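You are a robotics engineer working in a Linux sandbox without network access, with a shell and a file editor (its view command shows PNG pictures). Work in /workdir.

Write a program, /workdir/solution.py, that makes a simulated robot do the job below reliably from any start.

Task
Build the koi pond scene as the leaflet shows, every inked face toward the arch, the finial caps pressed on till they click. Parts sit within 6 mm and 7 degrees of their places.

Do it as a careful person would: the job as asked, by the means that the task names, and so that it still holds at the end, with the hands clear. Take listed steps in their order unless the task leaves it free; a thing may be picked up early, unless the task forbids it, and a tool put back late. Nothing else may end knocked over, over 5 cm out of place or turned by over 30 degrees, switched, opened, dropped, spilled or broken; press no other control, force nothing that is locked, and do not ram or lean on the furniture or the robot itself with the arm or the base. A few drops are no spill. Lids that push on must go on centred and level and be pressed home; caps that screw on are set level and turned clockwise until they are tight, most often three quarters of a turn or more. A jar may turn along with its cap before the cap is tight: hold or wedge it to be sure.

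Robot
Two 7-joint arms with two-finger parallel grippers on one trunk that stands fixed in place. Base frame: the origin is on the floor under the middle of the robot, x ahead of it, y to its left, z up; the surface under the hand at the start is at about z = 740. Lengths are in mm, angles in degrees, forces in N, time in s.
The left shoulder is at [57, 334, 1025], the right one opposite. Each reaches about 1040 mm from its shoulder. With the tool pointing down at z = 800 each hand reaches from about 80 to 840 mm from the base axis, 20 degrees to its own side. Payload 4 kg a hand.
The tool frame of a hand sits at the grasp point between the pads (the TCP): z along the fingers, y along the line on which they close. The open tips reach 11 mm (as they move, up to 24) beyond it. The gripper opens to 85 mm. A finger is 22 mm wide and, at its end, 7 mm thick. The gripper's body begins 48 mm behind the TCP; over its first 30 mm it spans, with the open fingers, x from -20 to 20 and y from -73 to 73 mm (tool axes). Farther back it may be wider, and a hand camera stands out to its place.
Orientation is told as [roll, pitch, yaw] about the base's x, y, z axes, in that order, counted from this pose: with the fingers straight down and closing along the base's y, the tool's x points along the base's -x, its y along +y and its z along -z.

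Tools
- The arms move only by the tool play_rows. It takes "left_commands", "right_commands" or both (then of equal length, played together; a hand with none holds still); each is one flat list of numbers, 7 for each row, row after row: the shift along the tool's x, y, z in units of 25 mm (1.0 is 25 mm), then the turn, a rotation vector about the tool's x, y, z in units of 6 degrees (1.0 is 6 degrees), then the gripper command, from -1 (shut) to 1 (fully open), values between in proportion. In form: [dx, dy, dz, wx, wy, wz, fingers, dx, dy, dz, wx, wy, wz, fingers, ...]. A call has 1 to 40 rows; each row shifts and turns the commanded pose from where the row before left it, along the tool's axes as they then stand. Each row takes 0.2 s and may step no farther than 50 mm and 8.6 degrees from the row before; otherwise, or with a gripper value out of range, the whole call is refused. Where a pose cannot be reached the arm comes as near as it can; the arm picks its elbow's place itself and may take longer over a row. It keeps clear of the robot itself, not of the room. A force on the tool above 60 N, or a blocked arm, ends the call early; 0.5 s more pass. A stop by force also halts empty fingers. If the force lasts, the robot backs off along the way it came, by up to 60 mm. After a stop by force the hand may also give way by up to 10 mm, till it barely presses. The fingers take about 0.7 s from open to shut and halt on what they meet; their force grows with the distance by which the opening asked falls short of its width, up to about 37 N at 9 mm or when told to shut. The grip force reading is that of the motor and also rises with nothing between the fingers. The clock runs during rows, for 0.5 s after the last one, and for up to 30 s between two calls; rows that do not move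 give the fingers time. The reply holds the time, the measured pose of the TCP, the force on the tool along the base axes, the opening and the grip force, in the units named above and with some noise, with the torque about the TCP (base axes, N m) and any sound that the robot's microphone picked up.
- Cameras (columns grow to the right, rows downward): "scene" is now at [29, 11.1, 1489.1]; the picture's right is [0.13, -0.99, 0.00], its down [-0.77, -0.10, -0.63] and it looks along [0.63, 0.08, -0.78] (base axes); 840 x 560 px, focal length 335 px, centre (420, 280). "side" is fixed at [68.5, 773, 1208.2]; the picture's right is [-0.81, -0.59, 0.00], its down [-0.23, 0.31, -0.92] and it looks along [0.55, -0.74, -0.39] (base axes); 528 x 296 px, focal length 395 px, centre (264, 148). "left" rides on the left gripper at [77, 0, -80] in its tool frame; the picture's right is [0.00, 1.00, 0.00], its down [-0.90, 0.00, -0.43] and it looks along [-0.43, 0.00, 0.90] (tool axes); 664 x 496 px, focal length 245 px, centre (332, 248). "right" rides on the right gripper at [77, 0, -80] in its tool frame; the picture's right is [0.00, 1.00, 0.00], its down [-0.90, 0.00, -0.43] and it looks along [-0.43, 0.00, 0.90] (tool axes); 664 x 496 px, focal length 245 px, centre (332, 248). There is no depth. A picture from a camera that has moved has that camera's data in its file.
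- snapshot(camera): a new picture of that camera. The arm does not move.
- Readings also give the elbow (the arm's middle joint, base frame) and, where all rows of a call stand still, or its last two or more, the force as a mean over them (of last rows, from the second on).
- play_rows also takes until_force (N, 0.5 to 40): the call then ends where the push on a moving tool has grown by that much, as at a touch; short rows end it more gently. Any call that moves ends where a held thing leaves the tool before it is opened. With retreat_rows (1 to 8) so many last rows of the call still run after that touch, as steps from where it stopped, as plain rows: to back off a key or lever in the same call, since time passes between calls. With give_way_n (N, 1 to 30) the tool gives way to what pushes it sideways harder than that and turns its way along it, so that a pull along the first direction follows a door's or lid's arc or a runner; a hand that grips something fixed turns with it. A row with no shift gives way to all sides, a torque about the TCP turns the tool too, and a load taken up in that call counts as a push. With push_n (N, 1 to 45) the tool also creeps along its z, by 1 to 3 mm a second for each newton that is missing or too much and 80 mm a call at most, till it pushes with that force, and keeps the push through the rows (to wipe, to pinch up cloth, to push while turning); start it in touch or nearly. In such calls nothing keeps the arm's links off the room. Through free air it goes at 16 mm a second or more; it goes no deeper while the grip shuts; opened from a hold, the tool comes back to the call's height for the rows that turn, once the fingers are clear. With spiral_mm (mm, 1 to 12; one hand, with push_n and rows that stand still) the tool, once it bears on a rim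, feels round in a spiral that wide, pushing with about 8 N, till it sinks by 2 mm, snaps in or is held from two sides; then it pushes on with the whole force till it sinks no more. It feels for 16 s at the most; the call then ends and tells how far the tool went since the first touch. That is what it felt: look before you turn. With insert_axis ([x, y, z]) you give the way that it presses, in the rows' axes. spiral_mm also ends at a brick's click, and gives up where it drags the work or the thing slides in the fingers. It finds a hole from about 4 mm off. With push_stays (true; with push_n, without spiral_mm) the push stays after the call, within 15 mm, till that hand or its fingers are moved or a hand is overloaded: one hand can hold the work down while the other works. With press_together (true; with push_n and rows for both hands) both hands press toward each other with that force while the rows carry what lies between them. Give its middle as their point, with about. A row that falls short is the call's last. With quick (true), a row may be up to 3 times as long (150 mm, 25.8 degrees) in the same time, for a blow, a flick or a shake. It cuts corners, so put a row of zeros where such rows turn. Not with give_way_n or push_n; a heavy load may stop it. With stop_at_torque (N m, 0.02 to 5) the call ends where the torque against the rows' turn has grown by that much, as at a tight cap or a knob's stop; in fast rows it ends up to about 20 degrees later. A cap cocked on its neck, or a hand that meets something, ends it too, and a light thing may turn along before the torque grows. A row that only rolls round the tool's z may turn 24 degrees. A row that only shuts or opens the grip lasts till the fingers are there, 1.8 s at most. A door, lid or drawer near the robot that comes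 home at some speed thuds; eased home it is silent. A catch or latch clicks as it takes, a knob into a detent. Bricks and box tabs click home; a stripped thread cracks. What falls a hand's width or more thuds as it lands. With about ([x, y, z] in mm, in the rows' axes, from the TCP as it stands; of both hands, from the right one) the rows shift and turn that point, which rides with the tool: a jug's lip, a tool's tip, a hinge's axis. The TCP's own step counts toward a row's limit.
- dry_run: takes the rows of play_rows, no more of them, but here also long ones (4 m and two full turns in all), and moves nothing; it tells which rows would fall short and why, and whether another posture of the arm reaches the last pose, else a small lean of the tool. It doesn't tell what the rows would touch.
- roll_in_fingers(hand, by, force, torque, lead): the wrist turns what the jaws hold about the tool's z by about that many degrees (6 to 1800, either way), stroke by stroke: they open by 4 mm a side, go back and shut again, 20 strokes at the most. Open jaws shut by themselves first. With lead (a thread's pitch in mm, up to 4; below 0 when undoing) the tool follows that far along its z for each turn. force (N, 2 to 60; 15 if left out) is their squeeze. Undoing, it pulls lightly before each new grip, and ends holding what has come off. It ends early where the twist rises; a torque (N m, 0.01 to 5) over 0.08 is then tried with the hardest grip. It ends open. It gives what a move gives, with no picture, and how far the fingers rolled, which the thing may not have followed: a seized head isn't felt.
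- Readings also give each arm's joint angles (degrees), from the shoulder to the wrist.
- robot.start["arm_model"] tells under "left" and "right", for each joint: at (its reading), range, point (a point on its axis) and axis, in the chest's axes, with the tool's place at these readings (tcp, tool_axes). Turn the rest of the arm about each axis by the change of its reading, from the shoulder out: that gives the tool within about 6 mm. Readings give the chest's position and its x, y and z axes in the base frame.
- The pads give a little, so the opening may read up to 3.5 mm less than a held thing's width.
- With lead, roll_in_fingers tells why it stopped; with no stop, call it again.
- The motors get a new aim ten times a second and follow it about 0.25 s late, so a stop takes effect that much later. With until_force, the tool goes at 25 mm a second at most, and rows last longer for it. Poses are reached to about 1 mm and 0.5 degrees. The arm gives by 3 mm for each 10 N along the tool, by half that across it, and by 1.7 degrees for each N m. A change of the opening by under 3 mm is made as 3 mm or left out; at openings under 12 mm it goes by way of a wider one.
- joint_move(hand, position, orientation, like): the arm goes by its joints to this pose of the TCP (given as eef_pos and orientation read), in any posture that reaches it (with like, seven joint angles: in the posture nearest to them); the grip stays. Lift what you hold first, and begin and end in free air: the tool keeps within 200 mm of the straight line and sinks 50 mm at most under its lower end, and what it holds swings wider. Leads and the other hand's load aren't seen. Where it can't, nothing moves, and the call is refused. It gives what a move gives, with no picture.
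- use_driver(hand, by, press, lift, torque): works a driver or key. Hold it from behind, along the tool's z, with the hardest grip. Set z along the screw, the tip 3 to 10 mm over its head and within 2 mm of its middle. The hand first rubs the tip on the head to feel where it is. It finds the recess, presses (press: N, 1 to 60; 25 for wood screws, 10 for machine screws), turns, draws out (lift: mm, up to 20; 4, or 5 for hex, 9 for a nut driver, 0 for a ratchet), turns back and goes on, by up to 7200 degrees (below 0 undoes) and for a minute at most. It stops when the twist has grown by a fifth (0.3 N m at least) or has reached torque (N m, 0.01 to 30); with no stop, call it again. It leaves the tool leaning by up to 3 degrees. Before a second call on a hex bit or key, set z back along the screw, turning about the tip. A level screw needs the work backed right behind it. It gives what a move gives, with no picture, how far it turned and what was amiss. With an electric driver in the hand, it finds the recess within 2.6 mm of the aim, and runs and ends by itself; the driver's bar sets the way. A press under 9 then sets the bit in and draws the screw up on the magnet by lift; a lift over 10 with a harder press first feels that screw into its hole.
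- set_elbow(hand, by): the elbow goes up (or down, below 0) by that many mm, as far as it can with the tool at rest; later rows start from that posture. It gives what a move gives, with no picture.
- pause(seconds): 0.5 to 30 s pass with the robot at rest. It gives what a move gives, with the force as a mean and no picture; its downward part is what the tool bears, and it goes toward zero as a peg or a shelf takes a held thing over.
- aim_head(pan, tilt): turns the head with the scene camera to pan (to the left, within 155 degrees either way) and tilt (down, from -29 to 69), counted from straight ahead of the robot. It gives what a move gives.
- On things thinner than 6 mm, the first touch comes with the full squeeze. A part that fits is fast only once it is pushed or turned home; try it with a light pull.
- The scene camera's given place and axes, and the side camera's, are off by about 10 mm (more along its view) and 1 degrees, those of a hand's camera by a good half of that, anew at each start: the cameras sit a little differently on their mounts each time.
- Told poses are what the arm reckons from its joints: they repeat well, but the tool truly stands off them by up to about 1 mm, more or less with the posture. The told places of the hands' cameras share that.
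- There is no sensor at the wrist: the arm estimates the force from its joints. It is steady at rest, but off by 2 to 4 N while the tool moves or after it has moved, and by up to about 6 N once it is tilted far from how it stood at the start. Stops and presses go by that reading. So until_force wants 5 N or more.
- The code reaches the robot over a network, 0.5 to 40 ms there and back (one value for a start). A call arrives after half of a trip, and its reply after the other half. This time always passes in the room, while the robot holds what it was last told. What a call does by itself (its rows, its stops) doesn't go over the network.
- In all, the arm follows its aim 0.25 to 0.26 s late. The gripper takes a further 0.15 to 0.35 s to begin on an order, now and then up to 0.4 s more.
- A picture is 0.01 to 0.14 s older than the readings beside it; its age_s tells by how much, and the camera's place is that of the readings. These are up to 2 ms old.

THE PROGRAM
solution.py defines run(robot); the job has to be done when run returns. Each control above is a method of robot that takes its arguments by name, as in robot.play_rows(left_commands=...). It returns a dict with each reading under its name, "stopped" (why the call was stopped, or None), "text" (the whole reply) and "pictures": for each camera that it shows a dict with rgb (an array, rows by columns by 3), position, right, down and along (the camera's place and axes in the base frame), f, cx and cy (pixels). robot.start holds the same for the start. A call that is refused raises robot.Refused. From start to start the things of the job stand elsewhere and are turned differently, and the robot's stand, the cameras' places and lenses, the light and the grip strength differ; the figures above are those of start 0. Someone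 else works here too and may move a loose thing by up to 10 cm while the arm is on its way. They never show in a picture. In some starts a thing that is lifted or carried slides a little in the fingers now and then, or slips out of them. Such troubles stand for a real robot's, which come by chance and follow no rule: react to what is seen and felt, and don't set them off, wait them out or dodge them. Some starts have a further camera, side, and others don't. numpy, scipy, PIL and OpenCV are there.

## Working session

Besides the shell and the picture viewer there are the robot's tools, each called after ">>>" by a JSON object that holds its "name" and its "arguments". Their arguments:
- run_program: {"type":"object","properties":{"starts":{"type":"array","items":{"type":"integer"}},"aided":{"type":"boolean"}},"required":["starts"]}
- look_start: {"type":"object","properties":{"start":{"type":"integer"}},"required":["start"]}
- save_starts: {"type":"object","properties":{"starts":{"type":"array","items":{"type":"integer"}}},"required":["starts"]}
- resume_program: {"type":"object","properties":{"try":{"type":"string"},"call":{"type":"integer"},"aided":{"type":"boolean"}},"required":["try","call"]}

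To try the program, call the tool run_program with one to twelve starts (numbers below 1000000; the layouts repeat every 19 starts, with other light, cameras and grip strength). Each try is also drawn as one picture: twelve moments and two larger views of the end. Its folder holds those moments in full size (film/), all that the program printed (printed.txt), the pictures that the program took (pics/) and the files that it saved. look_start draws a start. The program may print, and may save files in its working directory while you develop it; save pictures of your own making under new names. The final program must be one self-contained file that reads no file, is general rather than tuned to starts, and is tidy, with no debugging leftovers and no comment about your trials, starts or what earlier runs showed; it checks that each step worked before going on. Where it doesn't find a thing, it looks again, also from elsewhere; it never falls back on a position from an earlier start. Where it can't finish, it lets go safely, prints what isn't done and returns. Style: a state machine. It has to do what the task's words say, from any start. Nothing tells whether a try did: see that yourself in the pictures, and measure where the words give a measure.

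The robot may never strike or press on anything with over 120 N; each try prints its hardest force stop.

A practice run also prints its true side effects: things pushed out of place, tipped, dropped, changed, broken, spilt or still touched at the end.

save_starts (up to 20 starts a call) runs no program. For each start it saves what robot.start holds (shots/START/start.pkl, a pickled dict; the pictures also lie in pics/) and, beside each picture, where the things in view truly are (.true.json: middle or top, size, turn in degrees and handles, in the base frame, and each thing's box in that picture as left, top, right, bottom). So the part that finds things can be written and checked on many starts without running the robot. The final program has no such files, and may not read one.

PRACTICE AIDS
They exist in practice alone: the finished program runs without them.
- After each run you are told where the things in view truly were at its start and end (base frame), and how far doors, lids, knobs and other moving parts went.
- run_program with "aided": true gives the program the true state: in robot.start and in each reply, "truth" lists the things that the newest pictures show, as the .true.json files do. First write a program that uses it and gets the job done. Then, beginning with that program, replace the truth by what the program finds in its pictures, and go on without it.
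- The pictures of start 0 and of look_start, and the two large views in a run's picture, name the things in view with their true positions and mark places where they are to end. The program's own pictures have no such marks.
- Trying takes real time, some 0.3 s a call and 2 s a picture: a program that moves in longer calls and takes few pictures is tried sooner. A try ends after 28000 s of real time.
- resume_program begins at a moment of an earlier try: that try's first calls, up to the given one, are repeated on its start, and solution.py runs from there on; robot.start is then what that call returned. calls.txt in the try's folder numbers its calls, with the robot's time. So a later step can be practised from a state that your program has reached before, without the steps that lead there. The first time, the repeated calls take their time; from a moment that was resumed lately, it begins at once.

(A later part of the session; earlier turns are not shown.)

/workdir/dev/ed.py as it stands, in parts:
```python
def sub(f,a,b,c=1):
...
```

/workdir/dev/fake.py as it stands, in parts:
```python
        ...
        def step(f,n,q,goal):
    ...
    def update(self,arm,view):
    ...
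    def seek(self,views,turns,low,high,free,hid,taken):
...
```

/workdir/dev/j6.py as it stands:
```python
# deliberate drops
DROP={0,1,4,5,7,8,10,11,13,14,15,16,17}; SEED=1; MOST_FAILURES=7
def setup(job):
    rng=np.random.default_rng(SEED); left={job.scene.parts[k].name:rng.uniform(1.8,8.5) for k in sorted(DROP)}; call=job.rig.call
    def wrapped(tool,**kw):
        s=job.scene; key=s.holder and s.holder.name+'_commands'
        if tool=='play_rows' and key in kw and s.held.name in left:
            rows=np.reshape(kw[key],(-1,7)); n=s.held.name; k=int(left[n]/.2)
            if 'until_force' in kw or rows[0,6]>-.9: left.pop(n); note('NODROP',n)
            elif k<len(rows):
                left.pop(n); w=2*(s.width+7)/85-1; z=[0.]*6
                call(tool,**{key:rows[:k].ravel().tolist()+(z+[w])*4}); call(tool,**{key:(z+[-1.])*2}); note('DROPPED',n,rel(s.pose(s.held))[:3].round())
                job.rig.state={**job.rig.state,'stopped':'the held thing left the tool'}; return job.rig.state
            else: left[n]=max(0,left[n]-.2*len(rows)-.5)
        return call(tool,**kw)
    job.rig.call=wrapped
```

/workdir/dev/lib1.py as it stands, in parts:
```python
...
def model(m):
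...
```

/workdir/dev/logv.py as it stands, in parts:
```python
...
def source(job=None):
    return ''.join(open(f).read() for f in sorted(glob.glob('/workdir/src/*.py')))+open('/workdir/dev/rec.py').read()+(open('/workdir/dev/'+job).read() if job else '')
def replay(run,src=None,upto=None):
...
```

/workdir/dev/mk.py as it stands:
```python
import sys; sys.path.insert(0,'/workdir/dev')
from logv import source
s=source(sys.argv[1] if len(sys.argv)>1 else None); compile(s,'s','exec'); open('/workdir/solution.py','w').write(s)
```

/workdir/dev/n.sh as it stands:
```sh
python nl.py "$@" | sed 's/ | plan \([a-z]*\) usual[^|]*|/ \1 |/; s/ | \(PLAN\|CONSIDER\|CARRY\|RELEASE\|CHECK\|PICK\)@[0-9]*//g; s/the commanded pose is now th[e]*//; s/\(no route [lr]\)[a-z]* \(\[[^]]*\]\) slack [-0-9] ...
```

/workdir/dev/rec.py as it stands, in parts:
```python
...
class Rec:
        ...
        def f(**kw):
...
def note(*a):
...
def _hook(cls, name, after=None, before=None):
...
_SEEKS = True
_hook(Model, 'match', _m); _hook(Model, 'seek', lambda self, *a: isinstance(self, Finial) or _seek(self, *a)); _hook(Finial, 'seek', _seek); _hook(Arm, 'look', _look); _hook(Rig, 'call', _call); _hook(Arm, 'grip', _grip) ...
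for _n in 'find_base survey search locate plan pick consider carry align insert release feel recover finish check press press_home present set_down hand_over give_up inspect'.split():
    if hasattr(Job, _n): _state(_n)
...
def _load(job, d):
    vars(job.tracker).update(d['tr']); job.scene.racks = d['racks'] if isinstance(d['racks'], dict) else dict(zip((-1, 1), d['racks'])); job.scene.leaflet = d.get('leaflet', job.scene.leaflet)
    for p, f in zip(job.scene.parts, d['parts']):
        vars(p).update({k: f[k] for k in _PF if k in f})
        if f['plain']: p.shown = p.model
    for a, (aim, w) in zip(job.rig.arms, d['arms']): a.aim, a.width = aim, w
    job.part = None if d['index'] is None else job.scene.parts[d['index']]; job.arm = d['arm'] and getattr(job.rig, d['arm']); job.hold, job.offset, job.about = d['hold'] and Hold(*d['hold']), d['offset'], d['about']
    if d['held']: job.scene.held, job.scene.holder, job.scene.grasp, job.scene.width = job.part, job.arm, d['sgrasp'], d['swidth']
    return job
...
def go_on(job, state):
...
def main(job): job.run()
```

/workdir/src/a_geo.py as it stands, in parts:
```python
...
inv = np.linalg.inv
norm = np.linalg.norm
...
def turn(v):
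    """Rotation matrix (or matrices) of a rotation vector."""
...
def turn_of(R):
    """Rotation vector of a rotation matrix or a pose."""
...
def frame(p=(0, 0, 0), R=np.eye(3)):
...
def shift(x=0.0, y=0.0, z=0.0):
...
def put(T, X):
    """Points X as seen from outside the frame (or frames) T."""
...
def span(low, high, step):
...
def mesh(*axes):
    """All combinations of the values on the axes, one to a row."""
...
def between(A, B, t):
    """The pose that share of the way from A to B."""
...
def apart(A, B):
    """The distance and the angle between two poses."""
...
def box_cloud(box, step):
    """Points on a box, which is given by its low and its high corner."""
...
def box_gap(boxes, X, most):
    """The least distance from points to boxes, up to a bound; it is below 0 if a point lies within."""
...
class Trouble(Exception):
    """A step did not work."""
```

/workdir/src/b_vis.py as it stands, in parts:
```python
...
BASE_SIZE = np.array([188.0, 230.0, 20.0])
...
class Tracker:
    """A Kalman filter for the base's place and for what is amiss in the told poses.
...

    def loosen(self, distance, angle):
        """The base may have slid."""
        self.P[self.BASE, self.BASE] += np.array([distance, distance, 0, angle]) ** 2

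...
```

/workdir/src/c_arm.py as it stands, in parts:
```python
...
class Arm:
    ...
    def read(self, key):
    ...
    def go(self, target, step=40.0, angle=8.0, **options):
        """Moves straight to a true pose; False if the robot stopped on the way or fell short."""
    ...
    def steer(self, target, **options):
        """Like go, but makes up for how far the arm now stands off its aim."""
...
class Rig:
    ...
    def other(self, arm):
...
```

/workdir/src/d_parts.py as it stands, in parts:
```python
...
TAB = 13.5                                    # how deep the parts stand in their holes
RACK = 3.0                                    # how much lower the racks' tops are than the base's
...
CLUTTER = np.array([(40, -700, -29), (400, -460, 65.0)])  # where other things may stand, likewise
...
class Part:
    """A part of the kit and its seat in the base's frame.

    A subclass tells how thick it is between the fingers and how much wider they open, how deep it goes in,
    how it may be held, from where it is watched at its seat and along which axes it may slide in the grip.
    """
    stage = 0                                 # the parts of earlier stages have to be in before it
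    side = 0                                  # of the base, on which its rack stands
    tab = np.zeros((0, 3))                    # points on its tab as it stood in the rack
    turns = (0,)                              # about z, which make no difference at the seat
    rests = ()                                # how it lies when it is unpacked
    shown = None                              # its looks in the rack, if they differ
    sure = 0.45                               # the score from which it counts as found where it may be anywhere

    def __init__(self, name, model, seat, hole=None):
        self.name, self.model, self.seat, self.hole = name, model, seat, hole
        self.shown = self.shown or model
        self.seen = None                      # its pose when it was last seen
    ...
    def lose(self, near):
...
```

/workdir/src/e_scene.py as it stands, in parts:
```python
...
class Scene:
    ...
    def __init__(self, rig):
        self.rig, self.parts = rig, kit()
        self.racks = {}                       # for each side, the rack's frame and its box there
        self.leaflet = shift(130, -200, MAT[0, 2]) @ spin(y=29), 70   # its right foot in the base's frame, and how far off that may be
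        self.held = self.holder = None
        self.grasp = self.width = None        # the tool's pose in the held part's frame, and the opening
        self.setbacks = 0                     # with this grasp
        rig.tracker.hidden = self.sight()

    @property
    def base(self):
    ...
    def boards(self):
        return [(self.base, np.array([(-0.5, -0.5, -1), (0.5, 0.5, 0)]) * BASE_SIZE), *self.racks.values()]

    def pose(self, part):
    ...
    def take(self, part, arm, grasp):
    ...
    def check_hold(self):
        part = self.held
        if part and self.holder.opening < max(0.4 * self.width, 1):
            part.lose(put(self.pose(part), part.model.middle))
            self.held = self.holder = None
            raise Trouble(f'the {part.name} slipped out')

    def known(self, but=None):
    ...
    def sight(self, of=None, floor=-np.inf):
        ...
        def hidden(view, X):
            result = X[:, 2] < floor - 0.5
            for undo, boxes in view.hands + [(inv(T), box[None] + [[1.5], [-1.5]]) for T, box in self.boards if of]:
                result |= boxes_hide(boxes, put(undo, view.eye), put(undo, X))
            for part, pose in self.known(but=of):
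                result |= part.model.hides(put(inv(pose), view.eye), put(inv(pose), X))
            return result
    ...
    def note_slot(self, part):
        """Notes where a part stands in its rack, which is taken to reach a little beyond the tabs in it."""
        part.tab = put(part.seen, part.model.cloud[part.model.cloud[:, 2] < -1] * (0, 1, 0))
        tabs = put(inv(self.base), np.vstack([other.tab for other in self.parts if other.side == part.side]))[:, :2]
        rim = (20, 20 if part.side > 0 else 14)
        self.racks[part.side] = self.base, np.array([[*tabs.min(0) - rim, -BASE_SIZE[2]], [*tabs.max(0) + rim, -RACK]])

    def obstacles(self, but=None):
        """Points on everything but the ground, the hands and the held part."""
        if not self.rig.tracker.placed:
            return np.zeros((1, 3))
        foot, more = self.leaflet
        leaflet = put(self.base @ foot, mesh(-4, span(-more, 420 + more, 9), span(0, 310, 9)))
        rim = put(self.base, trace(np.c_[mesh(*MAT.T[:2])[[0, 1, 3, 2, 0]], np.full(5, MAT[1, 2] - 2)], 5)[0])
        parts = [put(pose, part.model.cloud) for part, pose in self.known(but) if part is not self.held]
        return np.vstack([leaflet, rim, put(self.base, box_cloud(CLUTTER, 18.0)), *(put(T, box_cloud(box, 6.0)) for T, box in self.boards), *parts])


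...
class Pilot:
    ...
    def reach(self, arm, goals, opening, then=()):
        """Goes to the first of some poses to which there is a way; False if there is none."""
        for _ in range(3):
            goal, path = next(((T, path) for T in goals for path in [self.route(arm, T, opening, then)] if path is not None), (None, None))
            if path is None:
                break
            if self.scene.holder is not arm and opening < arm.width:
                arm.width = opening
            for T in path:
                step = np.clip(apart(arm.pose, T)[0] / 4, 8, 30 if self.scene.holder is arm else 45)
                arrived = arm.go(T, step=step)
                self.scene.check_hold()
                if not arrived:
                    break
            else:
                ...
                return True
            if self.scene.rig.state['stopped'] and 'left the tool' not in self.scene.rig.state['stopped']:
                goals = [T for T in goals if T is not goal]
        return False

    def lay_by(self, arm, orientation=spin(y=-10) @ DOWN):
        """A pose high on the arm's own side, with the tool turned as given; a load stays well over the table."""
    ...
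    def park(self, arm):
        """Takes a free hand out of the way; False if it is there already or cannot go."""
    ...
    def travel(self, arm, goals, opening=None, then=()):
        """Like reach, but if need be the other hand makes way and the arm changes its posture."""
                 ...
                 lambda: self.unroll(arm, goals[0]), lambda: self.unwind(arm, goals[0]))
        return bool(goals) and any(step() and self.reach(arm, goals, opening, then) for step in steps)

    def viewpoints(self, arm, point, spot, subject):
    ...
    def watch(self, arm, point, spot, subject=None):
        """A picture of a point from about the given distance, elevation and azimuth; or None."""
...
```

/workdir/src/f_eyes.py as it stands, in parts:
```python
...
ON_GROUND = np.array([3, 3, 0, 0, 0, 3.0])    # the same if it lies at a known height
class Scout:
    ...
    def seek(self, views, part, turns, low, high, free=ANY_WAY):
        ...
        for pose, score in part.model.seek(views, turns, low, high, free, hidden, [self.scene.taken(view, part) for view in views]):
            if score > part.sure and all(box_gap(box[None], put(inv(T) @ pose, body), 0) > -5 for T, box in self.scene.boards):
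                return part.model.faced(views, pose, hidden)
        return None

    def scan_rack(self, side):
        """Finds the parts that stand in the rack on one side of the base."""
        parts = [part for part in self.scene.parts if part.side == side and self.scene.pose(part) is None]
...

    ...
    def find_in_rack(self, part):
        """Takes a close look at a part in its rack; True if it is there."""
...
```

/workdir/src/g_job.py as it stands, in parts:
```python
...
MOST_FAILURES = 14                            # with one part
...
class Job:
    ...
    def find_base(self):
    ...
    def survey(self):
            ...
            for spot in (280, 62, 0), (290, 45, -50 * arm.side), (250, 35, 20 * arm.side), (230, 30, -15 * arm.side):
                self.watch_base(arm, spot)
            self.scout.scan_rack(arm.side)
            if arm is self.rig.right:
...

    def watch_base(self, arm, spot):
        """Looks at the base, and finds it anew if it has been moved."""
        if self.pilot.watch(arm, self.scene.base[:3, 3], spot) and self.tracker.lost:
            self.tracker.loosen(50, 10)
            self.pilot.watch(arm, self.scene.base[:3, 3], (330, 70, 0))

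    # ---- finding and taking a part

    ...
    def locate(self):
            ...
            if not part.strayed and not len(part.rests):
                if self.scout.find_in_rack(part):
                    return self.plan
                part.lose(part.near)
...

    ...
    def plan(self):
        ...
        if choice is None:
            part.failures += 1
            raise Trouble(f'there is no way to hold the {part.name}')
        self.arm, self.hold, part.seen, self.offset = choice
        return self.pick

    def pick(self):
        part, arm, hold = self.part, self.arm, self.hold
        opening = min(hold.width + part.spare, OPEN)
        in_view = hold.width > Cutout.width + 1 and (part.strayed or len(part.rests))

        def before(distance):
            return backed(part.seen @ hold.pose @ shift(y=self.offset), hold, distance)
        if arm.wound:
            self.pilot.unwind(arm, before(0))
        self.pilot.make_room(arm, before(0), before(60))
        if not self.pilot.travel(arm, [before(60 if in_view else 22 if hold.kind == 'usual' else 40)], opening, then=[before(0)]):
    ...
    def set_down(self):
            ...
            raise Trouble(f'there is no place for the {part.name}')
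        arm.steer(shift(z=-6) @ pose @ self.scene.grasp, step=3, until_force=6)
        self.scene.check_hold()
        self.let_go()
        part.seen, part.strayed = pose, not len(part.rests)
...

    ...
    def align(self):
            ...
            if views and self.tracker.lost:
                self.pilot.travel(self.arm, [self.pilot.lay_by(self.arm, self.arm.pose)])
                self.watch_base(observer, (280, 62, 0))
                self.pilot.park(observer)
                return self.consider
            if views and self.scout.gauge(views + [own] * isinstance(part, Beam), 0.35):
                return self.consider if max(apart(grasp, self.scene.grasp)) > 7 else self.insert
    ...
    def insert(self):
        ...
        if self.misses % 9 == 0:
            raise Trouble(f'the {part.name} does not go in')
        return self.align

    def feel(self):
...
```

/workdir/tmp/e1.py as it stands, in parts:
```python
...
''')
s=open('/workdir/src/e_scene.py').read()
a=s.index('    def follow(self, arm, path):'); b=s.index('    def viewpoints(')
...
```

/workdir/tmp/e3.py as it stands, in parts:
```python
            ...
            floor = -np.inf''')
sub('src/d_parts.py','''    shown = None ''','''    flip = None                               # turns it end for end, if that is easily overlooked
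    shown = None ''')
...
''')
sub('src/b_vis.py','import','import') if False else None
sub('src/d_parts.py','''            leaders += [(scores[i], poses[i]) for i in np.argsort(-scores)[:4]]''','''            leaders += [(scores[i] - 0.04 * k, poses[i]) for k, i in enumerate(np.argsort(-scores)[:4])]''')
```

```bash
cd /workdir/dev; PYTHONPATH=.:$PYTHONPATH python - <<'E'
from ed import sub
sub('src/e_scene.py','''        self.racks = {}                       # for each side, the rack's frame and its box there
''','''        self.racks = {}                       # for each side, the rack's box in the base's frame
''')
sub('src/e_scene.py','''        self.setbacks = 0                     # with this grasp
''','''        self.setbacks = 0                     # with this grasp
        self.jolted = False                   # whether a hand has run into something since the base was last made sure of
''')
sub('src/e_scene.py','''        return [(self.base, np.array([(-0.5, -0.5, -1), (0.5, 0.5, 0)]) * BASE_SIZE), *self.racks.values()]
''','''        """The boxes of the base and the racks, in the base's frame."""
        return np.array([np.array([(-0.5, -0.5, -1), (0.5, 0.5, 0)]) * BASE_SIZE, *self.racks.values()])
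''')
sub('src/e_scene.py','''        part = self.held
        if part and self.holder.opening < max(0.4 * self.width, 1):
            part.lose(put(self.pose(part), part.model.middle))
            self.held = self.holder = None
            raise Trouble(f'the {part.name} slipped out')
''','''        """Raises a trouble if the held part is gone, or if it hangs lower and has to be lifted clear."""
        part, arm = self.held, self.holder
        if part and arm.opening < max(0.3 * self.width, 1):
            part.lose(put(self.pose(part), part.model.middle))
            self.held = self.holder = None
            raise Trouble(f'the {part.name} slipped out')
        if part and (arm.opening < self.width - 3 or 'left the tool' in str(self.rig.state['stopped'])):
            sunk = shift(z=part.model.size / 3)
            self.take(part, arm, inv(self.pose(part)) @ sunk @ arm.pose)
            self.setbacks = 1
            arm.steer(sunk @ arm.pose, step=6)
            self.check_hold()
            raise Trouble(f'the {part.name} has slid in the fingers')

    def carry_along(self, old):
        """The kit has been moved from an old pose of the base, and the parts on it too."""
        move, (foot, more) = self.base @ inv(old), self.leaflet
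        self.leaflet = inv(self.base) @ old @ foot, more
        for part in self.parts:
            part.seen = None if part.seen is None else move @ part.seen
''')
sub('src/e_scene.py','''            for undo, boxes in view.hands + [(inv(T), box[None] + [[1.5], [-1.5]]) for T, box in self.boards if of]:
''','''            for undo, boxes in view.hands + [(inv(self.base), self.boards + [[1.5], [-1.5]])] * (of is not None):
''')
sub('src/e_scene.py','''        part.tab = put(part.seen, part.model.cloud[part.model.cloud[:, 2] < -1] * (0, 1, 0))
        tabs = put(inv(self.base), np.vstack([other.tab for other in self.parts if other.side == part.side]))[:, :2]
        rim = (20, 20 if part.side > 0 else 14)
        self.racks[part.side] = self.base, np.array([[*tabs.min(0) - rim, -BASE_SIZE[2]], [*tabs.max(0) + rim, -RACK]])
''','''        part.tab = put(inv(self.base) @ part.seen, part.model.cloud[part.model.cloud[:, 2] < -1] * (0, 1, 0))
        tabs = np.vstack([other.tab for other in self.parts if other.side == part.side])[:, :2]
        rim = (20, 20 if part.side > 0 else 14)
        self.racks[part.side] = np.array([[*tabs.min(0) - rim, -BASE_SIZE[2]], [*tabs.max(0) + rim, -RACK]])
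''')
sub('src/e_scene.py','''        return np.vstack([leaflet, rim, put(self.base, box_cloud(CLUTTER, 18.0)), *(put(T, box_cloud(box, 6.0)) for T, box in self.boards), *parts])
''','''        boxes = np.vstack([box_cloud(CLUTTER, 18.0), *(box_cloud(box, 6.0) for box in self.boards)])
        return np.vstack([leaflet, rim, put(self.base, boxes), *parts])
''')
sub('src/e_scene.py','''        """Goes to the first of some poses to which there is a way; False if there is none."""
''','''        """Goes to the first of some poses to which there is a way; False if there is none.

        A pose on the way to which the hand runs into something is struck off the list.
        """
''')
sub('src/e_scene.py','''                step = np.clip(apart(arm.pose, T)[0] / 4, 8, 30 if self.scene.holder is arm else 45)
                arrived = arm.go(T, step=step)
''','''                start = arm.pose
                arrived = arm.go(T, step=np.clip(apart(start, T)[0] / 4, 8, 30 if self.scene.holder is arm else 45))
''')
sub('src/e_scene.py','''            if self.scene.rig.state['stopped'] and 'left the tool' not in self.scene.rig.state['stopped']:
                goals = [T for T in goals if T is not goal]
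''','''            if arm.rig.state['stopped'] or norm(arm.read('wrist_force')) > 10:
                goals[:], self.scene.jolted = [T for T in goals if T is not goal], True
                arm.steer(between(arm.pose, start, 30 / max(apart(arm.pose, start)[0], 30)), step=8)
''')
sub('src/e_scene.py','''        return bool(goals) and any(step() and self.reach(arm, goals, opening, then) for step in steps)
''','''        return any(goals and step() and self.reach(arm, goals, opening, then) for step in steps)
''')
sub('src/d_parts.py','''    tab = np.zeros((0, 3))                    # points on its tab as it stood in the rack
''','''    tab = np.zeros((0, 3))                    # points on its tab as it stood in the rack, in the base's frame
''')
sub('src/f_eyes.py','''            if score > part.sure and all(box_gap(box[None], put(inv(T) @ pose, body), 0) > -5 for T, box in self.scene.boards):
''','''            if score > part.sure and box_gap(self.scene.boards, put(inv(self.scene.base) @ pose, body), 0) > -5:
''')
sub('src/f_eyes.py','''    def scan_rack(self, side):
''','''    def follow_base(self):
        """Makes sure of the base's place; True if the kit has been moved."""
        scene, tracker, old = self.scene, self.rig.tracker, self.scene.base
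        arm = self.rig.left if scene.holder is self.rig.right else self.rig.right
        self.pilot.park(self.rig.other(arm))
        if scene.holder:
            self.pilot.travel(scene.holder, [self.pilot.lay_by(scene.holder, scene.holder.pose)])
        tracker.loosen(2, 0.5)
        view, scene.jolted = self.pilot.watch(arm, old[:3, 3], (370, 70, 0)), False
        rough = self.find_moved_base(view) if view and not tracker.agrees else None
        moved = rough is not None and norm(rough - tracker.x[Tracker.BASE]) > 4
        if moved:
            tracker.move_base(rough)
            tracker.update(arm, view)
        scene.carry_along(old)
        for spot in ((280, 62, 0), (260, 45, 25 * arm.side)) if moved else ():
            self.pilot.watch(arm, scene.base[:3, 3], spot)
        return moved

    def find_moved_base(self, view):
        """The base's rough place from its slots or, once they are hidden, from the sky; or None."""
        rough, sky = find_base(view, self.scene.top), next(part for part in self.scene.parts if part.name == 'sky')
        if rough is not None or not sky.seated:
            return rough
        foot, reach = put(self.scene.pose(sky), (0, 0, -TAB)), np.array([200, 280, 0.5])
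        pose, score = sky.model.seek([view], turn(mesh(0, 0, span(-32, 32, 4))), foot - reach, foot + reach, ON_GROUND,
                                     lambda view, X: X[:, 2] < self.scene.top + 60, [np.zeros(view.rgb.shape[:2], bool)])[0]
        return np.r_[(pose @ inv(sky.seat))[:3, 3], turn_of(pose)[2]] if score > 0.55 else None

    def scan_rack(self, side):
''')
sub('src/b_vis.py','''    def loosen(self, distance, angle):
''','''    def move_base(self, v):
        """The base has slid to about this place."""
        self.x[self.BASE] = v[0], v[1], self.x[40], v[3]
        self.loosen(3.0, 1.0)

    def loosen(self, distance, angle):
''')
sub('src/g_job.py','''                self.watch_base(arm, spot)
''','''                if self.pilot.watch(arm, self.scene.base[:3, 3], spot) and self.tracker.lost:
                    self.scout.follow_base()
''')
sub('src/g_job.py','''    def watch_base(self, arm, spot):
        """Looks at the base, and finds it anew if it has been moved."""
        if self.pilot.watch(arm, self.scene.base[:3, 3], spot) and self.tracker.lost:
            self.tracker.loosen(50, 10)
            self.pilot.watch(arm, self.scene.base[:3, 3], (330, 70, 0))

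''','''    def reorient(self):
        """Makes sure that the base is where it is thought to be."""
        self.scout.follow_base()
        return self.resume

''')
sub('src/g_job.py','''                if self.scout.find_in_rack(part):
''','''                if self.scout.find_in_rack(part) or self.scout.follow_base() and self.scout.find_in_rack(part):
''')
sub('src/g_job.py','''                self.pilot.travel(self.arm, [self.pilot.lay_by(self.arm, self.arm.pose)])
                self.watch_base(observer, (280, 62, 0))
                self.pilot.park(observer)
                return self.consider
''','''                return self.reorient
''')
sub('src/g_job.py','''            raise Trouble(f'the {part.name} does not go in')
        return self.align
''','''            raise Trouble(f'the {part.name} does not go in')
        return self.reorient if self.misses % 9 == 3 else self.align
''')
sub('src/g_job.py','''        part.failures += 1
        if self.scene.held is None:
            return self.choose
        if part.failures > MOST_FAILURES + 2:
            return self.give_up
        if part.failures >= MOST_FAILURES:
            return self.set_down
        self.scene.setbacks += 1
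        return self.consider if self.scene.setbacks < 2 and not isinstance(part, Cap) else self.regrip
''','''        part.failures += 1
        self.scene.setbacks += 1 + isinstance(part, Cap)
        if part.failures < MOST_FAILURES and (self.scene.jolted or part.failures % 3 == 0):
            return self.reorient
        return self.resume

    def resume(self):
        if self.scene.held is None:
            return self.choose
        if self.part.failures > MOST_FAILURES + 2:
            return self.give_up
        if self.part.failures >= MOST_FAILURES:
            return self.set_down
        return self.consider if self.scene.setbacks < 2 else self.regrip
''')
sub('src/g_job.py','''        arm.steer(shift(z=-6) @ pose @ self.scene.grasp, step=3, until_force=6)
        self.scene.check_hold()
''','''        arm.steer(shift(z=-20) @ pose @ self.scene.grasp, step=3, until_force=6)
        self.scene.check_hold()
''')
sub('dev/rec.py',"job.scene.racks = d['racks'] if isinstance(d['racks'], dict) else dict(zip((-1, 1), d['racks']));","old = any(isinstance(v, tuple) for v in d['racks'].values()); job.scene.racks = {k: v[1] if old else v for k, v in d['racks'].items()};")
sub('dev/rec.py',"        if f['plain']: p.shown = p.model\n","        if f['plain']: p.shown = p.model\n        if old: p.tab = put(inv(job.scene.base), p.tab)\n")
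sub('dev/rec.py',"give_up inspect'","give_up inspect reorient'")
sub('dev/rec.py',"_hook(Pilot, 'route', _route);","_hook(Pilot, 'route', _route); _hook(Scout, 'follow_base', lambda self, r: note('  FOLLOW', r, self.rig.tracker.x[38:]));")
E
grep -n "boards\|racks" ../src/*.py fake.py fd.py | cut -c1-170; cat ../src/a_geo.py | sed -n 60,110p; cat fake.py
```

```text
../src/d_parts.py:6:RACK = 3.0                                    # how much lower the racks' tops are than the base's
../src/e_scene.py:8:        self.racks = {}                       # for each side, the rack's box in the base's frame
../src/e_scene.py:32:    def boards(self):
../src/e_scene.py:33:        """The boxes of the base and the racks, in the base's frame."""
../src/e_scene.py:34:        return np.array([np.array([(-0.5, -0.5, -1), (0.5, 0.5, 0)]) * BASE_SIZE, *self.racks.values()])
../src/e_scene.py:73:            for undo, boxes in view.hands + [(inv(self.base), self.boards + [[1.5], [-1.5]])] * (of is not None):
../src/e_scene.py:94:        self.racks[part.side] = np.array([[*tabs.min(0) - rim, -BASE_SIZE[2]], [*tabs.max(0) + rim, -RACK]])
../src/e_scene.py:104:        boxes = np.vstack([box_cloud(CLUTTER, 18.0), *(box_cloud(box, 6.0) for box in self.boards)])
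../src/f_eyes.py:31:            if score > part.sure and box_gap(self.scene.boards, put(inv(self.scene.base) @ pose, body), 0) > -5:
def unit(v):
    return v / np.maximum(norm(v, axis=-1, keepdims=True), 1e-9)


def span(low, high, step):
    return np.linspace(low, high, int(round((high - low) / step)) + 1)


def mesh(*axes):
    """All combinations of the values on the axes, one to a row."""
    return np.stack(np.meshgrid(*[np.atleast_1d(a).astype(float) for a in axes], indexing='ij'), -1).reshape(-1, len(axes))


def between(A, B, t):
    """The pose that share of the way from A to B."""
    return frame(A[:3, 3] + t * (B[:3, 3] - A[:3, 3]), A[:3, :3] @ turn(t * turn_of(inv(A) @ B)))


def apart(A, B):
    """The distance and the angle between two poses."""
    return norm(A[:3, 3] - B[:3, 3]), norm(turn_of(inv(A) @ B))


def box_cloud(box, step):
    """Points on a box, which is given by its low and its high corner."""
    X = mesh(*[span(low, high, min(step, high - low)) for low, high in zip(*box)])
    return X[((X == box[0]) | (X == box[1])).any(1)]


def box_gap(boxes, X, most):
    """The least distance from points to boxes, up to a bound; it is below 0 if a point lies within."""
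    X = X[((X > boxes[:, 0].min(0) - most) & (X < boxes[:, 1].max(0) + most)).all(1)]
    outside = np.maximum(boxes[:, :1] - X, X - boxes[:, 1:])
    return (norm(np.maximum(outside, 0), axis=2) + np.minimum(outside.max(2), 0)).min(initial=most)


def boxes_hide(boxes, eye, X):
    """Which of the points lie behind any of the boxes."""
    d = np.where(np.abs(X - eye) < 1e-6, 1e-6, X - eye)
    a, b = (boxes[:, :1] - eye) / d, (boxes[:, 1:] - eye) / d
    near, far = np.minimum(a, b).max(2), np.maximum(a, b).min(2)
    return ((near < far) & (near > 0) & (near < 1)).any(0)


DOWN = frame(R=np.diag([-1.0, 1.0, -1.0]))    # the tool with its fingers straight down


class Trouble(Exception):
    """A step did not work."""


"""kinematic stand-in: python fake.py start [seed]"""
import sys, pickle, types, time
from logv import *
OFF=[(0,0),(-50,-50),(0,-100),(0,50),(-100,-100),(-50,-100),(0,-100),(0,-100),(-50,0),(50,-50),(50,-100),(-100,0),(-150,-50),(-50,0),(-100,0),(-50,50),(-50,0),(-100,-150),(0,50)]
RACKPOS={'left reed':(85,-335),'right reed':(85,-175),'sky':(85,255),'blue wave':(25,255),'teal wave':(-35,255),'green wave':(-95,255),'pebbles':(-155,255),'white koi':(10,-165),'yellow koi':(10,-250),'orange koi':(10,-335),'red koi':(-65,-335),'left lily':(-65,-250),'right lily':(-65,-170),'left post':(85,-282),'right post':(85,-228)}
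LEAF={3:(173,-192),11:(133,-190),13:(145,-205),15:(135,-252)}
CAPS={3:[(-117,-335,240),(133.8,-243.4,208)],11:[(-120,-250,30),(137,-214,0)],13:[(-120,-250,130),(180,-335,270)],15:[(-120,-250,200),(165,-295,270)]}
def play(s,seed=0,job=None,caps=None,only=None,prep=None):
    ns={}; d='/workdir/tmp/f%d_%d'%(s,seed); os.makedirs(d,exist_ok=True); os.chdir(d)
    exec(compile(source(job).replace("def _ckpt(self):","def _ckpt(self):\n    return"),'sol','exec'),ns); g=types.SimpleNamespace(**ns); rng=np.random.default_rng(seed*100+s)
    put,shift,spin,inv,frame,norm=g.put,g.shift,g.spin,g.inv,g.frame,g.norm
    st=pickle.load(open('/workdir/shots/%d/start.pkl'%s,'rb')); B=shift(615+OFF[s][0],100+OFF[s][1],769)
    body=g.Rig(types.SimpleNamespace(start=st)); kit=g.kit(); T={}
    for p in kit:
        if p.name in RACKPOS: T[p.name]=B@shift(*RACKPOS[p.name],-3)
    T['beam']=B@shift(-150-10*rng.random(),rng.uniform(-20,20),-20)@spin(z=rng.choice([0,0,-15,20]))
    caps=caps or CAPS.get(s)
    for k,n in enumerate(('left cap','right cap')):
        while True:
            c=caps[k] if caps else (rng.uniform(-180,-95),rng.uniform(-340,-150),rng.uniform(0,360)) if k==0 or rng.random()<.75 else (rng.uniform(130,200),rng.uniform(-320,-215),rng.uniform(0,360))
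            T[n]=B@shift(*c[:2],-20 if c[0]<115 else -29)@spin(z=c[2])@(np.eye(4) if c[2]==0 else shift(z=9.7)@frame(R=kit[-1].rests[0])); X=put(inv(B)@T[n],kit[-1].model.cloud)
            if caps or ((X[:,0].max()<-85.5 or X[:,0].min()>115) and (k==0 or norm((T[n]-T['left cap'])[:3,3])>38)): break
    models={p.name:p.model for p in kit}
    class Fake:
        class Refused(Exception): pass
        def __init__(f):
            f.start=st; f.t=0; f.q={a.name:a.read('joint angles') for a in body.arms}; f.T={a.name:a.chain(f.q[a.name])[0] for a in body.arms}; f.op={'left':85.,'right':85.}; f.held={}; f.drop=None; f.floor=-29
            f.start={**st,**f.reply()}
        def reply(f,text='',stopped=None):
            r={'time_s':f.t,'text':text,'stopped':stopped,'chest position':st['chest position'],'chest axes':st['chest axes']}
            for n in f.q:
                r.update({n+'_eef_pos':f.T[n][:3,3].round(2),n+'_orientation':g.Rotation.from_matrix((f.T[n]@g.DOWN)[:3,:3]).as_euler('xyz',degrees=True),n+'_joint angles':f.q[n],n+'_opening':round(f.op[n],1),n+'_wrist_force':np.zeros(3),n+'_grasp_force':0,n+'_elbow':getattr(body,n).chain(f.q[n])[1][3]})
            return r
        def step(f,n,q,goal):
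            a=getattr(body,n); low,high=a.model['range'].T
            for k in range(25):
                tool,points,axes=a.chain(q); miss=np.r_[goal[:3,3]-tool[:3,3],5*g.turn_of(goal@inv(tool))]
                if norm(miss)<.1: return q,True
                J=np.vstack([np.radians(np.cross(axes,tool[:3,3]-points)).T,5*axes.T]); w=np.clip(np.minimum(q-low,high-q)/25,.02,1)
                undo=w[:,None]*J.T@inv(J*w@J.T+.02*np.eye(6)); ease=(np.clip(low+25-q,0,None)-np.clip(q-high+25,0,None))*.1*(k==0); s=undo@miss+ease-undo@J@ease
                q=np.clip(q+s/max(1,np.abs(s).max()/10),low,high)
            return q,norm(miss)<3
        def meets(f,n,q):
            def bones(n,q):
                tool,P,_=getattr(body,n).chain(q); W=put(tool,(0,0,-309)); E=P[3]; return np.vstack([np.linspace(E,W,9),np.linspace(W,put(tool,(0,0,-110)),5)])
            o='left' if n=='right' else 'right'; return g.cKDTree(bones(o,f.q[o])).query(bones(n,q))[0].min()<112
        def rows(f,kw):
            n='left' if 'left_commands' in kw else 'right'; return n,np.reshape(kw[n+'_commands'],(-1,7))
        def dry_run(f,**kw):
            n,rows=f.rows(kw); q,A=f.q[n],f.T[n]
            if len(rows)>40: raise f.Refused('long')
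            for r in rows:
                Z=A@g.twist(np.r_[r[:3]*25,r[3:6]*6]); m=int(max(norm(r[:3])*25/40,norm(r[3:6])*6/8))+1
                for t in np.arange(1,m+1)/m:
                    q,ok=f.step(n,q,g.between(A,Z,t))
                    if not ok or f.meets(n,q): return f.reply('would fall short')
                A=Z
            return f.reply('ok')
        def play_rows(f,until_force=None,**kw):
            n,rows=f.rows(kw); A=f.T[n]; text=''; f.t+=.5
            assert len(rows)<=40 and norm(rows[:,:3],axis=1).max()<=2 and norm(rows[:,3:6],axis=1).max()*6<=8.6
            for r in rows:
                A=A@g.twist(np.r_[r[:3]*25,r[3:6]*6]); f.t+=.2
                if n in f.held and 'cap' in f.held[n][0] and until_force and r[:3]@A[2,:3]<0:
                    P=inv(B)@A@f.held[n][1]
                    if P[2,2]>.99 and 110<P[2,3]<133: 
                        text='heard: snap' if until_force>15 else ''; return f.reply(text,'force')
                if until_force and n not in f.held and r[:3]@A[2,:3]<0 and put(inv(B)@A,g.mesh(0,(-f.op[n]/2,f.op[n]/2),g.tip_at(f.op[n])))[:,2].min()<f.floor:
                    f.T[n]=shift(z=f.floor-put(inv(B)@A,g.mesh(0,(-f.op[n]/2,f.op[n]/2),g.tip_at(f.op[n])))[:,2].min())@A; return f.reply(text,'force')
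                if f.drop and n in f.held and f.drop(f,n): f.held.pop(n); f.op[n]=0; return f.reply(text,'the held thing left the tool')
                q,ok=f.step(n,f.q[n],A); f.q[n]=q; f.T[n]=getattr(body,n).chain(q)[0] if not ok else A
                if not ok: return f.reply('short','short')
                w=(r[6]+1)*42.5
                if n in f.held:
                    T[f.held[n][0]]=f.T[n]@f.held[n][1]
                    if w>f.op[n]:
                        name=f.held.pop(n)[0]; P=inv(B)@T[name]
                        if put(P,models[name].cloud)[:,2].min()<-18: T[name]=shift(z=-20-put(P,models[name].cloud)[:,2].min())@T[name]
                    else: continue
                if w<f.op[n]:
                    for name,m in sorted(models.items(),key=lambda x:norm(put(T[x[0]],x[1].middle)-f.T[n][:3,3])):
                        X=put(inv(f.T[n])@T[name],m.cloud); X=X[(abs(X[:,0])<11)&(X[:,2]<g.tip_at(w if w>30 else 20)+.5)&(X[:,2]>-14)&(abs(X[:,1])<f.op[n]/2)]
                        if len(X) and np.ptp(X[:,1])>w: w=np.ptp(X[:,1]); f.held[n]=(name,inv(f.T[n])@T[name]); break
                f.op[n]=w
            return f.reply(text)
        def joint_move(f,hand,position,orientation,like):
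            goal=frame(position,g.Rotation.from_euler('xyz',orientation,degrees=True).as_matrix())@g.DOWN; q,e=getattr(body,hand).posture(goal,np.array(like))
            if e<0 or f.meets(hand,q): raise f.Refused('no')
            f.q[hand],f.T[hand]=q,goal; f.t+=8
            if hand in f.held: T[f.held[hand][0]]=goal@f.held[hand][1]
            return f.reply()
        def set_elbow(f,hand,by):
            q=f.q[hand]; a=getattr(body,hand); f.t+=3
            for k in range(60):
                tool,P,axes=a.chain(q); J=np.vstack([np.radians(np.cross(axes,tool[:3,3]-P)).T,5*axes.T]); n=np.linalg.svd(J)[2][-1]*3
                dz=a.chain(q+n)[1][3][2]-P[3][2]
                if abs(dz)<.7: break
                q2,ok=f.step(hand,q+n*np.sign(dz),f.T[hand])
                if not ok: break
                q=q2
            f.q[hand]=q; return f.reply()
        def pause(f,seconds): f.t+=seconds+.5; return f.reply()
        def snapshot(f,camera):
            C=f.T[camera]@g.CAMERA; return {**f.reply(),'pictures':{camera:dict(rgb=np.zeros((496,664,3),np.uint8),position=C[:3,3],right=C[:3,0],down=C[:3,1],along=C[:3,2],f=245.,cx=332,cy=248)}}
    F=Fake()
    def update(self,arm,view):
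        self.support=self.expected=100; self.x[38:]=np.r_[B[:3,3],0]
    g.Tracker.update=update; ns['find_base']=lambda v,t:np.r_[B[:3,3],0]
    def seen(model,view,P,hid):
        n=len(model.outline(view,P,hid)[0]); return .8 if n>.3*len(model.contour(put(inv(P),view.eye))[0]) else .1
    def names(model): return [p.name for p in ns['_J'][0].scene.parts if model in (p.model,p.shown)]
    def match(self,views,batches,free,hid):
        C=np.vstack(batches); N=names(self)
        if not N: return (B@shift(*LEAF.get(s,(160,-200)),-29)@spin(y=30),.8)
        d=[norm(C[:,:3,3]-T[n][:3,3],axis=1).min() for n in N]; P=T[N[int(np.argmin(d))]]; return (P,seen(self,views[0],P,hid)) if min(d)<8 else (C[0],0.)
    g.Model.match=match; ns['_hook'](g.Model,'match',ns['_m'])
    def seek(self,views,turns,low,high,free,hid,taken):
        J=ns['_J'][0]; best=(frame(low),0.)
        for n in names(self):
            X=put(T[n],self.cloud); P=T[n]
            if any(p is not J.part and p.model is self and norm((P-Q)[:3,3])<5 for p,Q in J.scene.known()): continue
            if (X[:,:2].min(0)>low[:2]).all() and (X[:,:2].max(0)<high[:2]).all() and low[2]-(2 if len(views)>1 else 10)<X[:,2].min()<high[2]+2 and np.mean([seen(self,v,P,hid) for v in views])>.44:
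                if (len(turns)>100 or abs(turns[:,2]@P[2,:3]).max()>.9): best=(P,.8)
        return [best]
    g.Model.seek=g.Finial.seek=seek; ns['_SEEKS']=False; ns['_hook'](g.Model,'seek',ns['_seek']); ns['_hook'](g.Finial,'seek',ns['_seek']); g.Flat.faced=lambda self,views,pose,hid:pose
    g.Model.refine=lambda self,views,pose,free,hid:pose
    class R:
        def __init__(r,f): r.f=io.BytesIO(); r.start=f.start; r.Refused=f.Refused; r.n=r.c=r.t=0
        def __getattr__(r,name):
            def call(**kw): r.c+=1; x=getattr(F,name)(**kw); r.t=F.t; r.n+=name=='snapshot'; return x
            return call
    ns['Rec']=R
    if only:
        def setup(job):
            for k,p in enumerate(job.scene.parts):
                if k not in only and k<max(only): p.seated=True; T[p.name]=B@p.seat
                elif k not in only: p.failures=99
            for p in job.scene.parts[:15]: p.tab=put(B@shift(*RACKPOS[p.name],-3),p.model.cloud[p.model.cloud[:,2]<-1]*(0,1,0))
        ns['setup']=setup
    if prep: prep(ns,T,B,F)
    out=io.StringIO(); t0=time.time()
    with contextlib.redirect_stdout(out): ns['run'](F)
    N=open('notes.txt').read()
    print(s,seed,'t %.0f'%F.t,'real %.0f'%(time.time()-t0),'swings',N.count('joint_move'),'noroute',N.count('no route'),'|',out.getvalue().split('Not done')[0].replace('Trouble: ','').replace('\n',' | ')[:500],[p.name for k,p in enumerate(ns['_J'][0].scene.parts) if not p.seated and (not only or k in only)],flush=True)
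    return ns
if __name__=='__main__':
    for s in eval(sys.argv[1]+','): play(s,int(sys.argv[2]) if len(sys.argv)>2 else 0,only=eval(sys.argv[3]) if len(sys.argv)>3 else None)
```

```bash
cd /workdir/dev; sed -i 's/p.tab=put(B@shift(\*RACKPOS/p.tab=put(shift(*RACKPOS/' fake.py; ls ../runs/024_start1/ck99*.pkl ../runs/024_start1/ck100*.pkl; python - <<'E'
s=open('j6.py').read()
s=s.replace("DROP={0,1,4,5,7,8,10,11,13,14,15,16,17}; SEED=1; MOST_FAILURES=7","RESUME=('024_start1',998); TIMES={14:2.1,15:4.5,16:3,17:7}; MOST_FAILURES=7\ndef main(job): go_on(job,'choose')")
s=s.replace("rng=np.random.default_rng(SEED); left={job.scene.parts[k].name:rng.uniform(1.8,8.5) for k in sorted(DROP)};","left={job.scene.parts[k].name:t for k,t in TIMES.items()};")
open('j7.py','w').write(s)
import numpy as np
r=np.random.default_rng(1); print([round(r.uniform(1.8,8.5),2) for k in range(13)])
E
export OMP_NUM_THREADS=1 OPENBLAS_NUM_THREADS=1; (python fake.py 3 &  python fake.py 9; wait); python mk.py j7.py
```

```text
../runs/024_start1/ck1005.pkl
../runs/024_start1/ck998.pkl
[5.23, 8.17, 2.77, 8.16, 3.89, 4.64, 7.35, 4.54, 5.48, 1.98, 6.85, 5.41, 4.01]
3 0 t 765 real 101 swings 2 noroute 16 | The scene is built. |  []
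9 0 t 871 real 107 swings 2 noroute 21 | The scene is built. |  []
```

```bash
cd /workdir/dev; sed -i 's/14:2.1,/14:1.98,/' j7.py; python mk.py j7.py
```

```text
(no output)
```

>>> {"name": "resume_program", "arguments": {"try": "024_start1", "call": 998}}

```text
start 1: the program ran to its end; ended at 2510 s after 791 calls; force stops 0; side effects: none; picture: runs/025_start1/film.png
truly, at the start (base frame, mm): sky panel middle [650.0, 305.0, 822.0], turned -90.0 degrees; reed cutout middle [650.0, -124.0, 813.0], turned -90.0 degrees; reed cutout middle [650.0, -284.0, 813.0], turned -90.0 degrees; wave panel middle [590.0, 305.0, 794.0], turned -90.0 degrees; koi cutout middle [575.0, -285.0, 801.0], turned -90.0 degrees; koi cutout middle [575.0, -115.0, 801.0], turned -90.0 degrees; wave panel middle [530.0, 305.0, 786.0], turned -90.0 degrees; koi cutout middle [575.0, -199.0, 792.0], turned -90.0 degrees; koi cutout middle [500.0, -285.0, 792.0], turned -90.0 degrees; wave panel middle [470.0, 305.0, 778.0], turned -90.0 degrees; lily cutout middle [500.0, -120.0, 782.0], turned -90.0 degrees; lily cutout middle [500.0, -200.0, 782.0], turned -90.0 degrees; pebble panel middle [410.0, 305.0, 771.0], turned -90.0 degrees; arch post middle [650.0, -178.0, 829.0], turned -90.0 degrees; arch post middle [650.0, -232.0, 829.0], turned -90.0 degrees; arch beam middle [395.0, 5.0, 757.0], turned 74.0 degrees
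truly, at the end (base frame, mm): sky panel middle [630.0, 211.0, 825.0], turned -89.0 degrees; reed cutout middle [639.0, -23.0, 813.0], turned -91.0 degrees; reed cutout middle [610.0, 271.0, 816.0], turned -89.0 degrees; wave panel middle [592.0, 210.0, 797.0], turned -89.0 degrees; koi cutout middle [562.0, -182.0, 801.0], turned -91.0 degrees; koi cutout middle [564.0, -12.0, 801.0], turned -91.0 degrees; wave panel middle [521.0, 240.0, 770.0], turned -106.0 degrees; koi cutout middle [563.0, -97.0, 792.0], turned -91.0 degrees; koi cutout middle [487.0, -182.0, 792.0], turned -91.0 degrees; wave panel middle [465.0, 409.0, 778.0], turned -91.0 degrees; lily cutout middle [489.0, -16.0, 782.0], turned -91.0 degrees; lily cutout middle [526.0, -97.0, 767.0], turned 37.0 degrees; pebble panel middle [447.0, 153.0, 761.0], turned -89.0 degrees; arch post middle [638.0, -77.0, 829.0], turned -91.0 degrees; arch post middle [495.0, 167.0, 779.0], turned 86.0 degrees; arch beam middle [386.0, 110.0, 757.0], turned 73.0 degrees
Trouble: the right post has slid in the fingers.
Trouble: the right post does not go in.
Trouble: the right post does not go in.
Trouble: the right post cannot be held out.
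Trouble: the right post does not go in.
Trouble: the right post does not go in.
Trouble: the right post does not go in.
Not done: right post, beam, left cap, right cap
```

```bash
cd /workdir/dev; sh n.sh 025_start1 | cut -c1-330 | head -20; grep -n "FOLLOW" ../runs/025_start1/notes.txt | head; grep -m 14 " look " ../runs/025_start1/notes.txt | cut -c1-80
```

```text
998 LOCATE right post 0.03 0.05 | seek sky 1 0.34 [33 -134 -0.5 0 0 23] low 6.0 | FOLLOW@1017 | no route r [41 -299 171] | ELBOW right | seek post 4 0.82 [75 -185 -2.9 -0.7 -0.3 -179] low 3.5 right 0.40 | DROPPED right post [75 -187 25]
1056 RECOVER right post the right post has slid in the fingers
1056 PRESENT right post | ELBOW right | seek post 2 0.95 [-59 -0.8 149 81 3.5 -4.7] low 159.5 | HAND_OVER@1070 | ELBOW left
1080 PRESENT right post | ELBOW left | ELBOW right | seek post 2 0.92 [-57 -18 146 6.1 -0.5 0.1] low 152.2 | HAND_OVER@1095 | ELBOW right | no route l [-177 329 320] | ELBOW left | SWING left | ELBOW right A | ELBOW left 0.95 I A 0.94 I A 0.95 I | REORIENT@1150 | seek sky 1 0.33 [144 -77 -0.5 0 0 14] low 6.0 | FOLLOW@1157 | no r
1221 RECOVER right post the right post does not go in | ELBOW right A | ELBOW left 0.95 I A 0.96 I A 0.96 I | REORIENT@1261 | seek sky 1 0.32 [105 -14 -0.5 0 0 -32] low 6.0 | FOLLOW@1268 | no route l [-177 329 320] | SWING left | ELBOW right A | ELBOW left 0.95 I A 0.96 I A 0.97 I A 0.96 I A 0.95 I A 0.96 I
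1324 RECOVER right post the right post does not go in | REORIENT@1324 | seek sky 1 0.32 [120 332 -0.5 0 0 23] low 6.0 | FOLLOW@1331
1331 PRESENT right post | no route l [-177 329 320] | SWING left | no route r [-62 -67 149]
1338 RECOVER right post the right post cannot be held out
1338 PRESENT right post | ELBOW left | seek post 2 0.95 [-63 37 271 62 77 -74] low 282.1 | HAND_OVER@1349 | ELBOW left | ELBOW right
1361 PRESENT right post | ELBOW left | seek post 2 0.88 [-45 7.6 218 32 -15 -7.6] low 222.0 | HAND_OVER@1373 | no route l [-177 329 320] | ELBOW left | SWING left | no route r [-76 -101 131] | unrolled right A | ELBOW left 0.95 I A 0.95 I A 0.93 I | REORIENT@1430 | seek sky 1 0.30 [131 14 -0.5 0 0 -28] low 6.0 | FOLLOW@1437 | no
1497 RECOVER right post the right post does not go in A | ELBOW left 0.95 I A 0.96 I A 0.96 I | REORIENT@1530 | seek sky 1 0.30 [133 17 -0.5 0 0 -32] low 6.0 | FOLLOW@1537 | no route l [-177 329 320] | SWING left A | ELBOW left 0.95 I A 0.97 I A 0.96 I A 0.96 I A 0.95 I A 0.95 I
1601 RECOVER right post the right post does not go in | REORIENT@1601 | seek sky 1 0.35 [143 -77 -0.5 0 0 13] low 6.0 | FOLLOW@1608
1608 PRESENT right post | no route l [-177 329 320] | SWING left | seek post 2 0.91 [-59 31 182 65 -0.5 -3] low 189.8 | HAND_OVER@1621 | ELBOW left
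1632 PRESENT right post | ELBOW left | seek post 2 0.92 [-59 -16 146 7 -0.4 0.1] low 152.0 | HAND_OVER@1646 | no route r [-60 -31 310] | unrolled right | no route l [-177 329 320] | ELBOW left | SWING left A | ELBOW left 0.94 I A 0.95 I A 0.94 I | REORIENT@1709 | seek sky 1 0.30 [131 14 -0.5 0 0 -30] low 6.0 | FOLLOW@1716 | no r
1775 RECOVER right post the right post does not go in | SET_DOWN@1775 | FINISH@1786
8:1017 1502.2   FOLLOW False [560.39  54.03 768.73   0.86]
93:1157 1708.9   FOLLOW False [560.39  54.03 768.73   0.86]
173:1268 1830.4   FOLLOW False [560.39  54.03 768.73   0.86]
227:1331 1902.7   FOLLOW False [560.39  54.03 768.73   0.86]
296:1437 2064.2   FOLLOW False [560.39  54.03 768.73   0.86]
374:1537 2178.8   FOLLOW False [560.39  54.03 768.73   0.86]
427:1608 2256.9   FOLLOW False [560.39  54.03 768.73   0.86]
491:1716 2416.7   FOLLOW False [560.39  54.03 768.73   0.86]
1005 1491.7   look right #1 0 21 [560.39  54.03 768.73   0.86] err [-0.25  0.92 
1009 1494.3   look right #2 0 51 [560.39  54.03 768.73   0.86] err [-0.19  0.91 
1017 1502.2   look right #3 0 54 [560.39  54.03 768.73   0.86] err [-0.59  0.75 
1021 1507.5   look right #4 0 54 [560.39  54.03 768.73   0.86] err [-0.22  0.95 
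1032 1513.0   look right #5 0 50 [560.39  54.03 768.73   0.86] err [-0.08  0.94 
1038 1518.9   look right #6 0 34 [560.39  54.03 768.73   0.86] err [-0.26  0.86 
1042 1522.8   look right #7 0 22 [560.39  54.03 768.73   0.86] err [-0.33  0.95 
1048 1545.5   look right #8 0 39 [560.39  54.03 768.73   0.86] err [-0.3   0.99 
1066 1579.9   look left #9 0 42 [560.39  54.03 768.73   0.86] err [ 1.94  2.67 -
1070 1584.0   look left #10 0 46 [560.39  54.03 768.73   0.86] err [ 1.25  2.04 
1088 1624.8   look right #11 0 49 [560.39  54.03 768.73   0.86] err [-0.54  0.61
1095 1632.1   look right #12 0 42 [560.39  54.03 768.73   0.86] err [-0.62  0.58
1125 1670.2   look right #13 0 30 [560.39  54.03 768.73   0.86] err [-0.42  0.7 
1132 1682.1   look left #14 0 42 [560.39  54.03 768.73   0.86] err [2.22 2.5  0.
```

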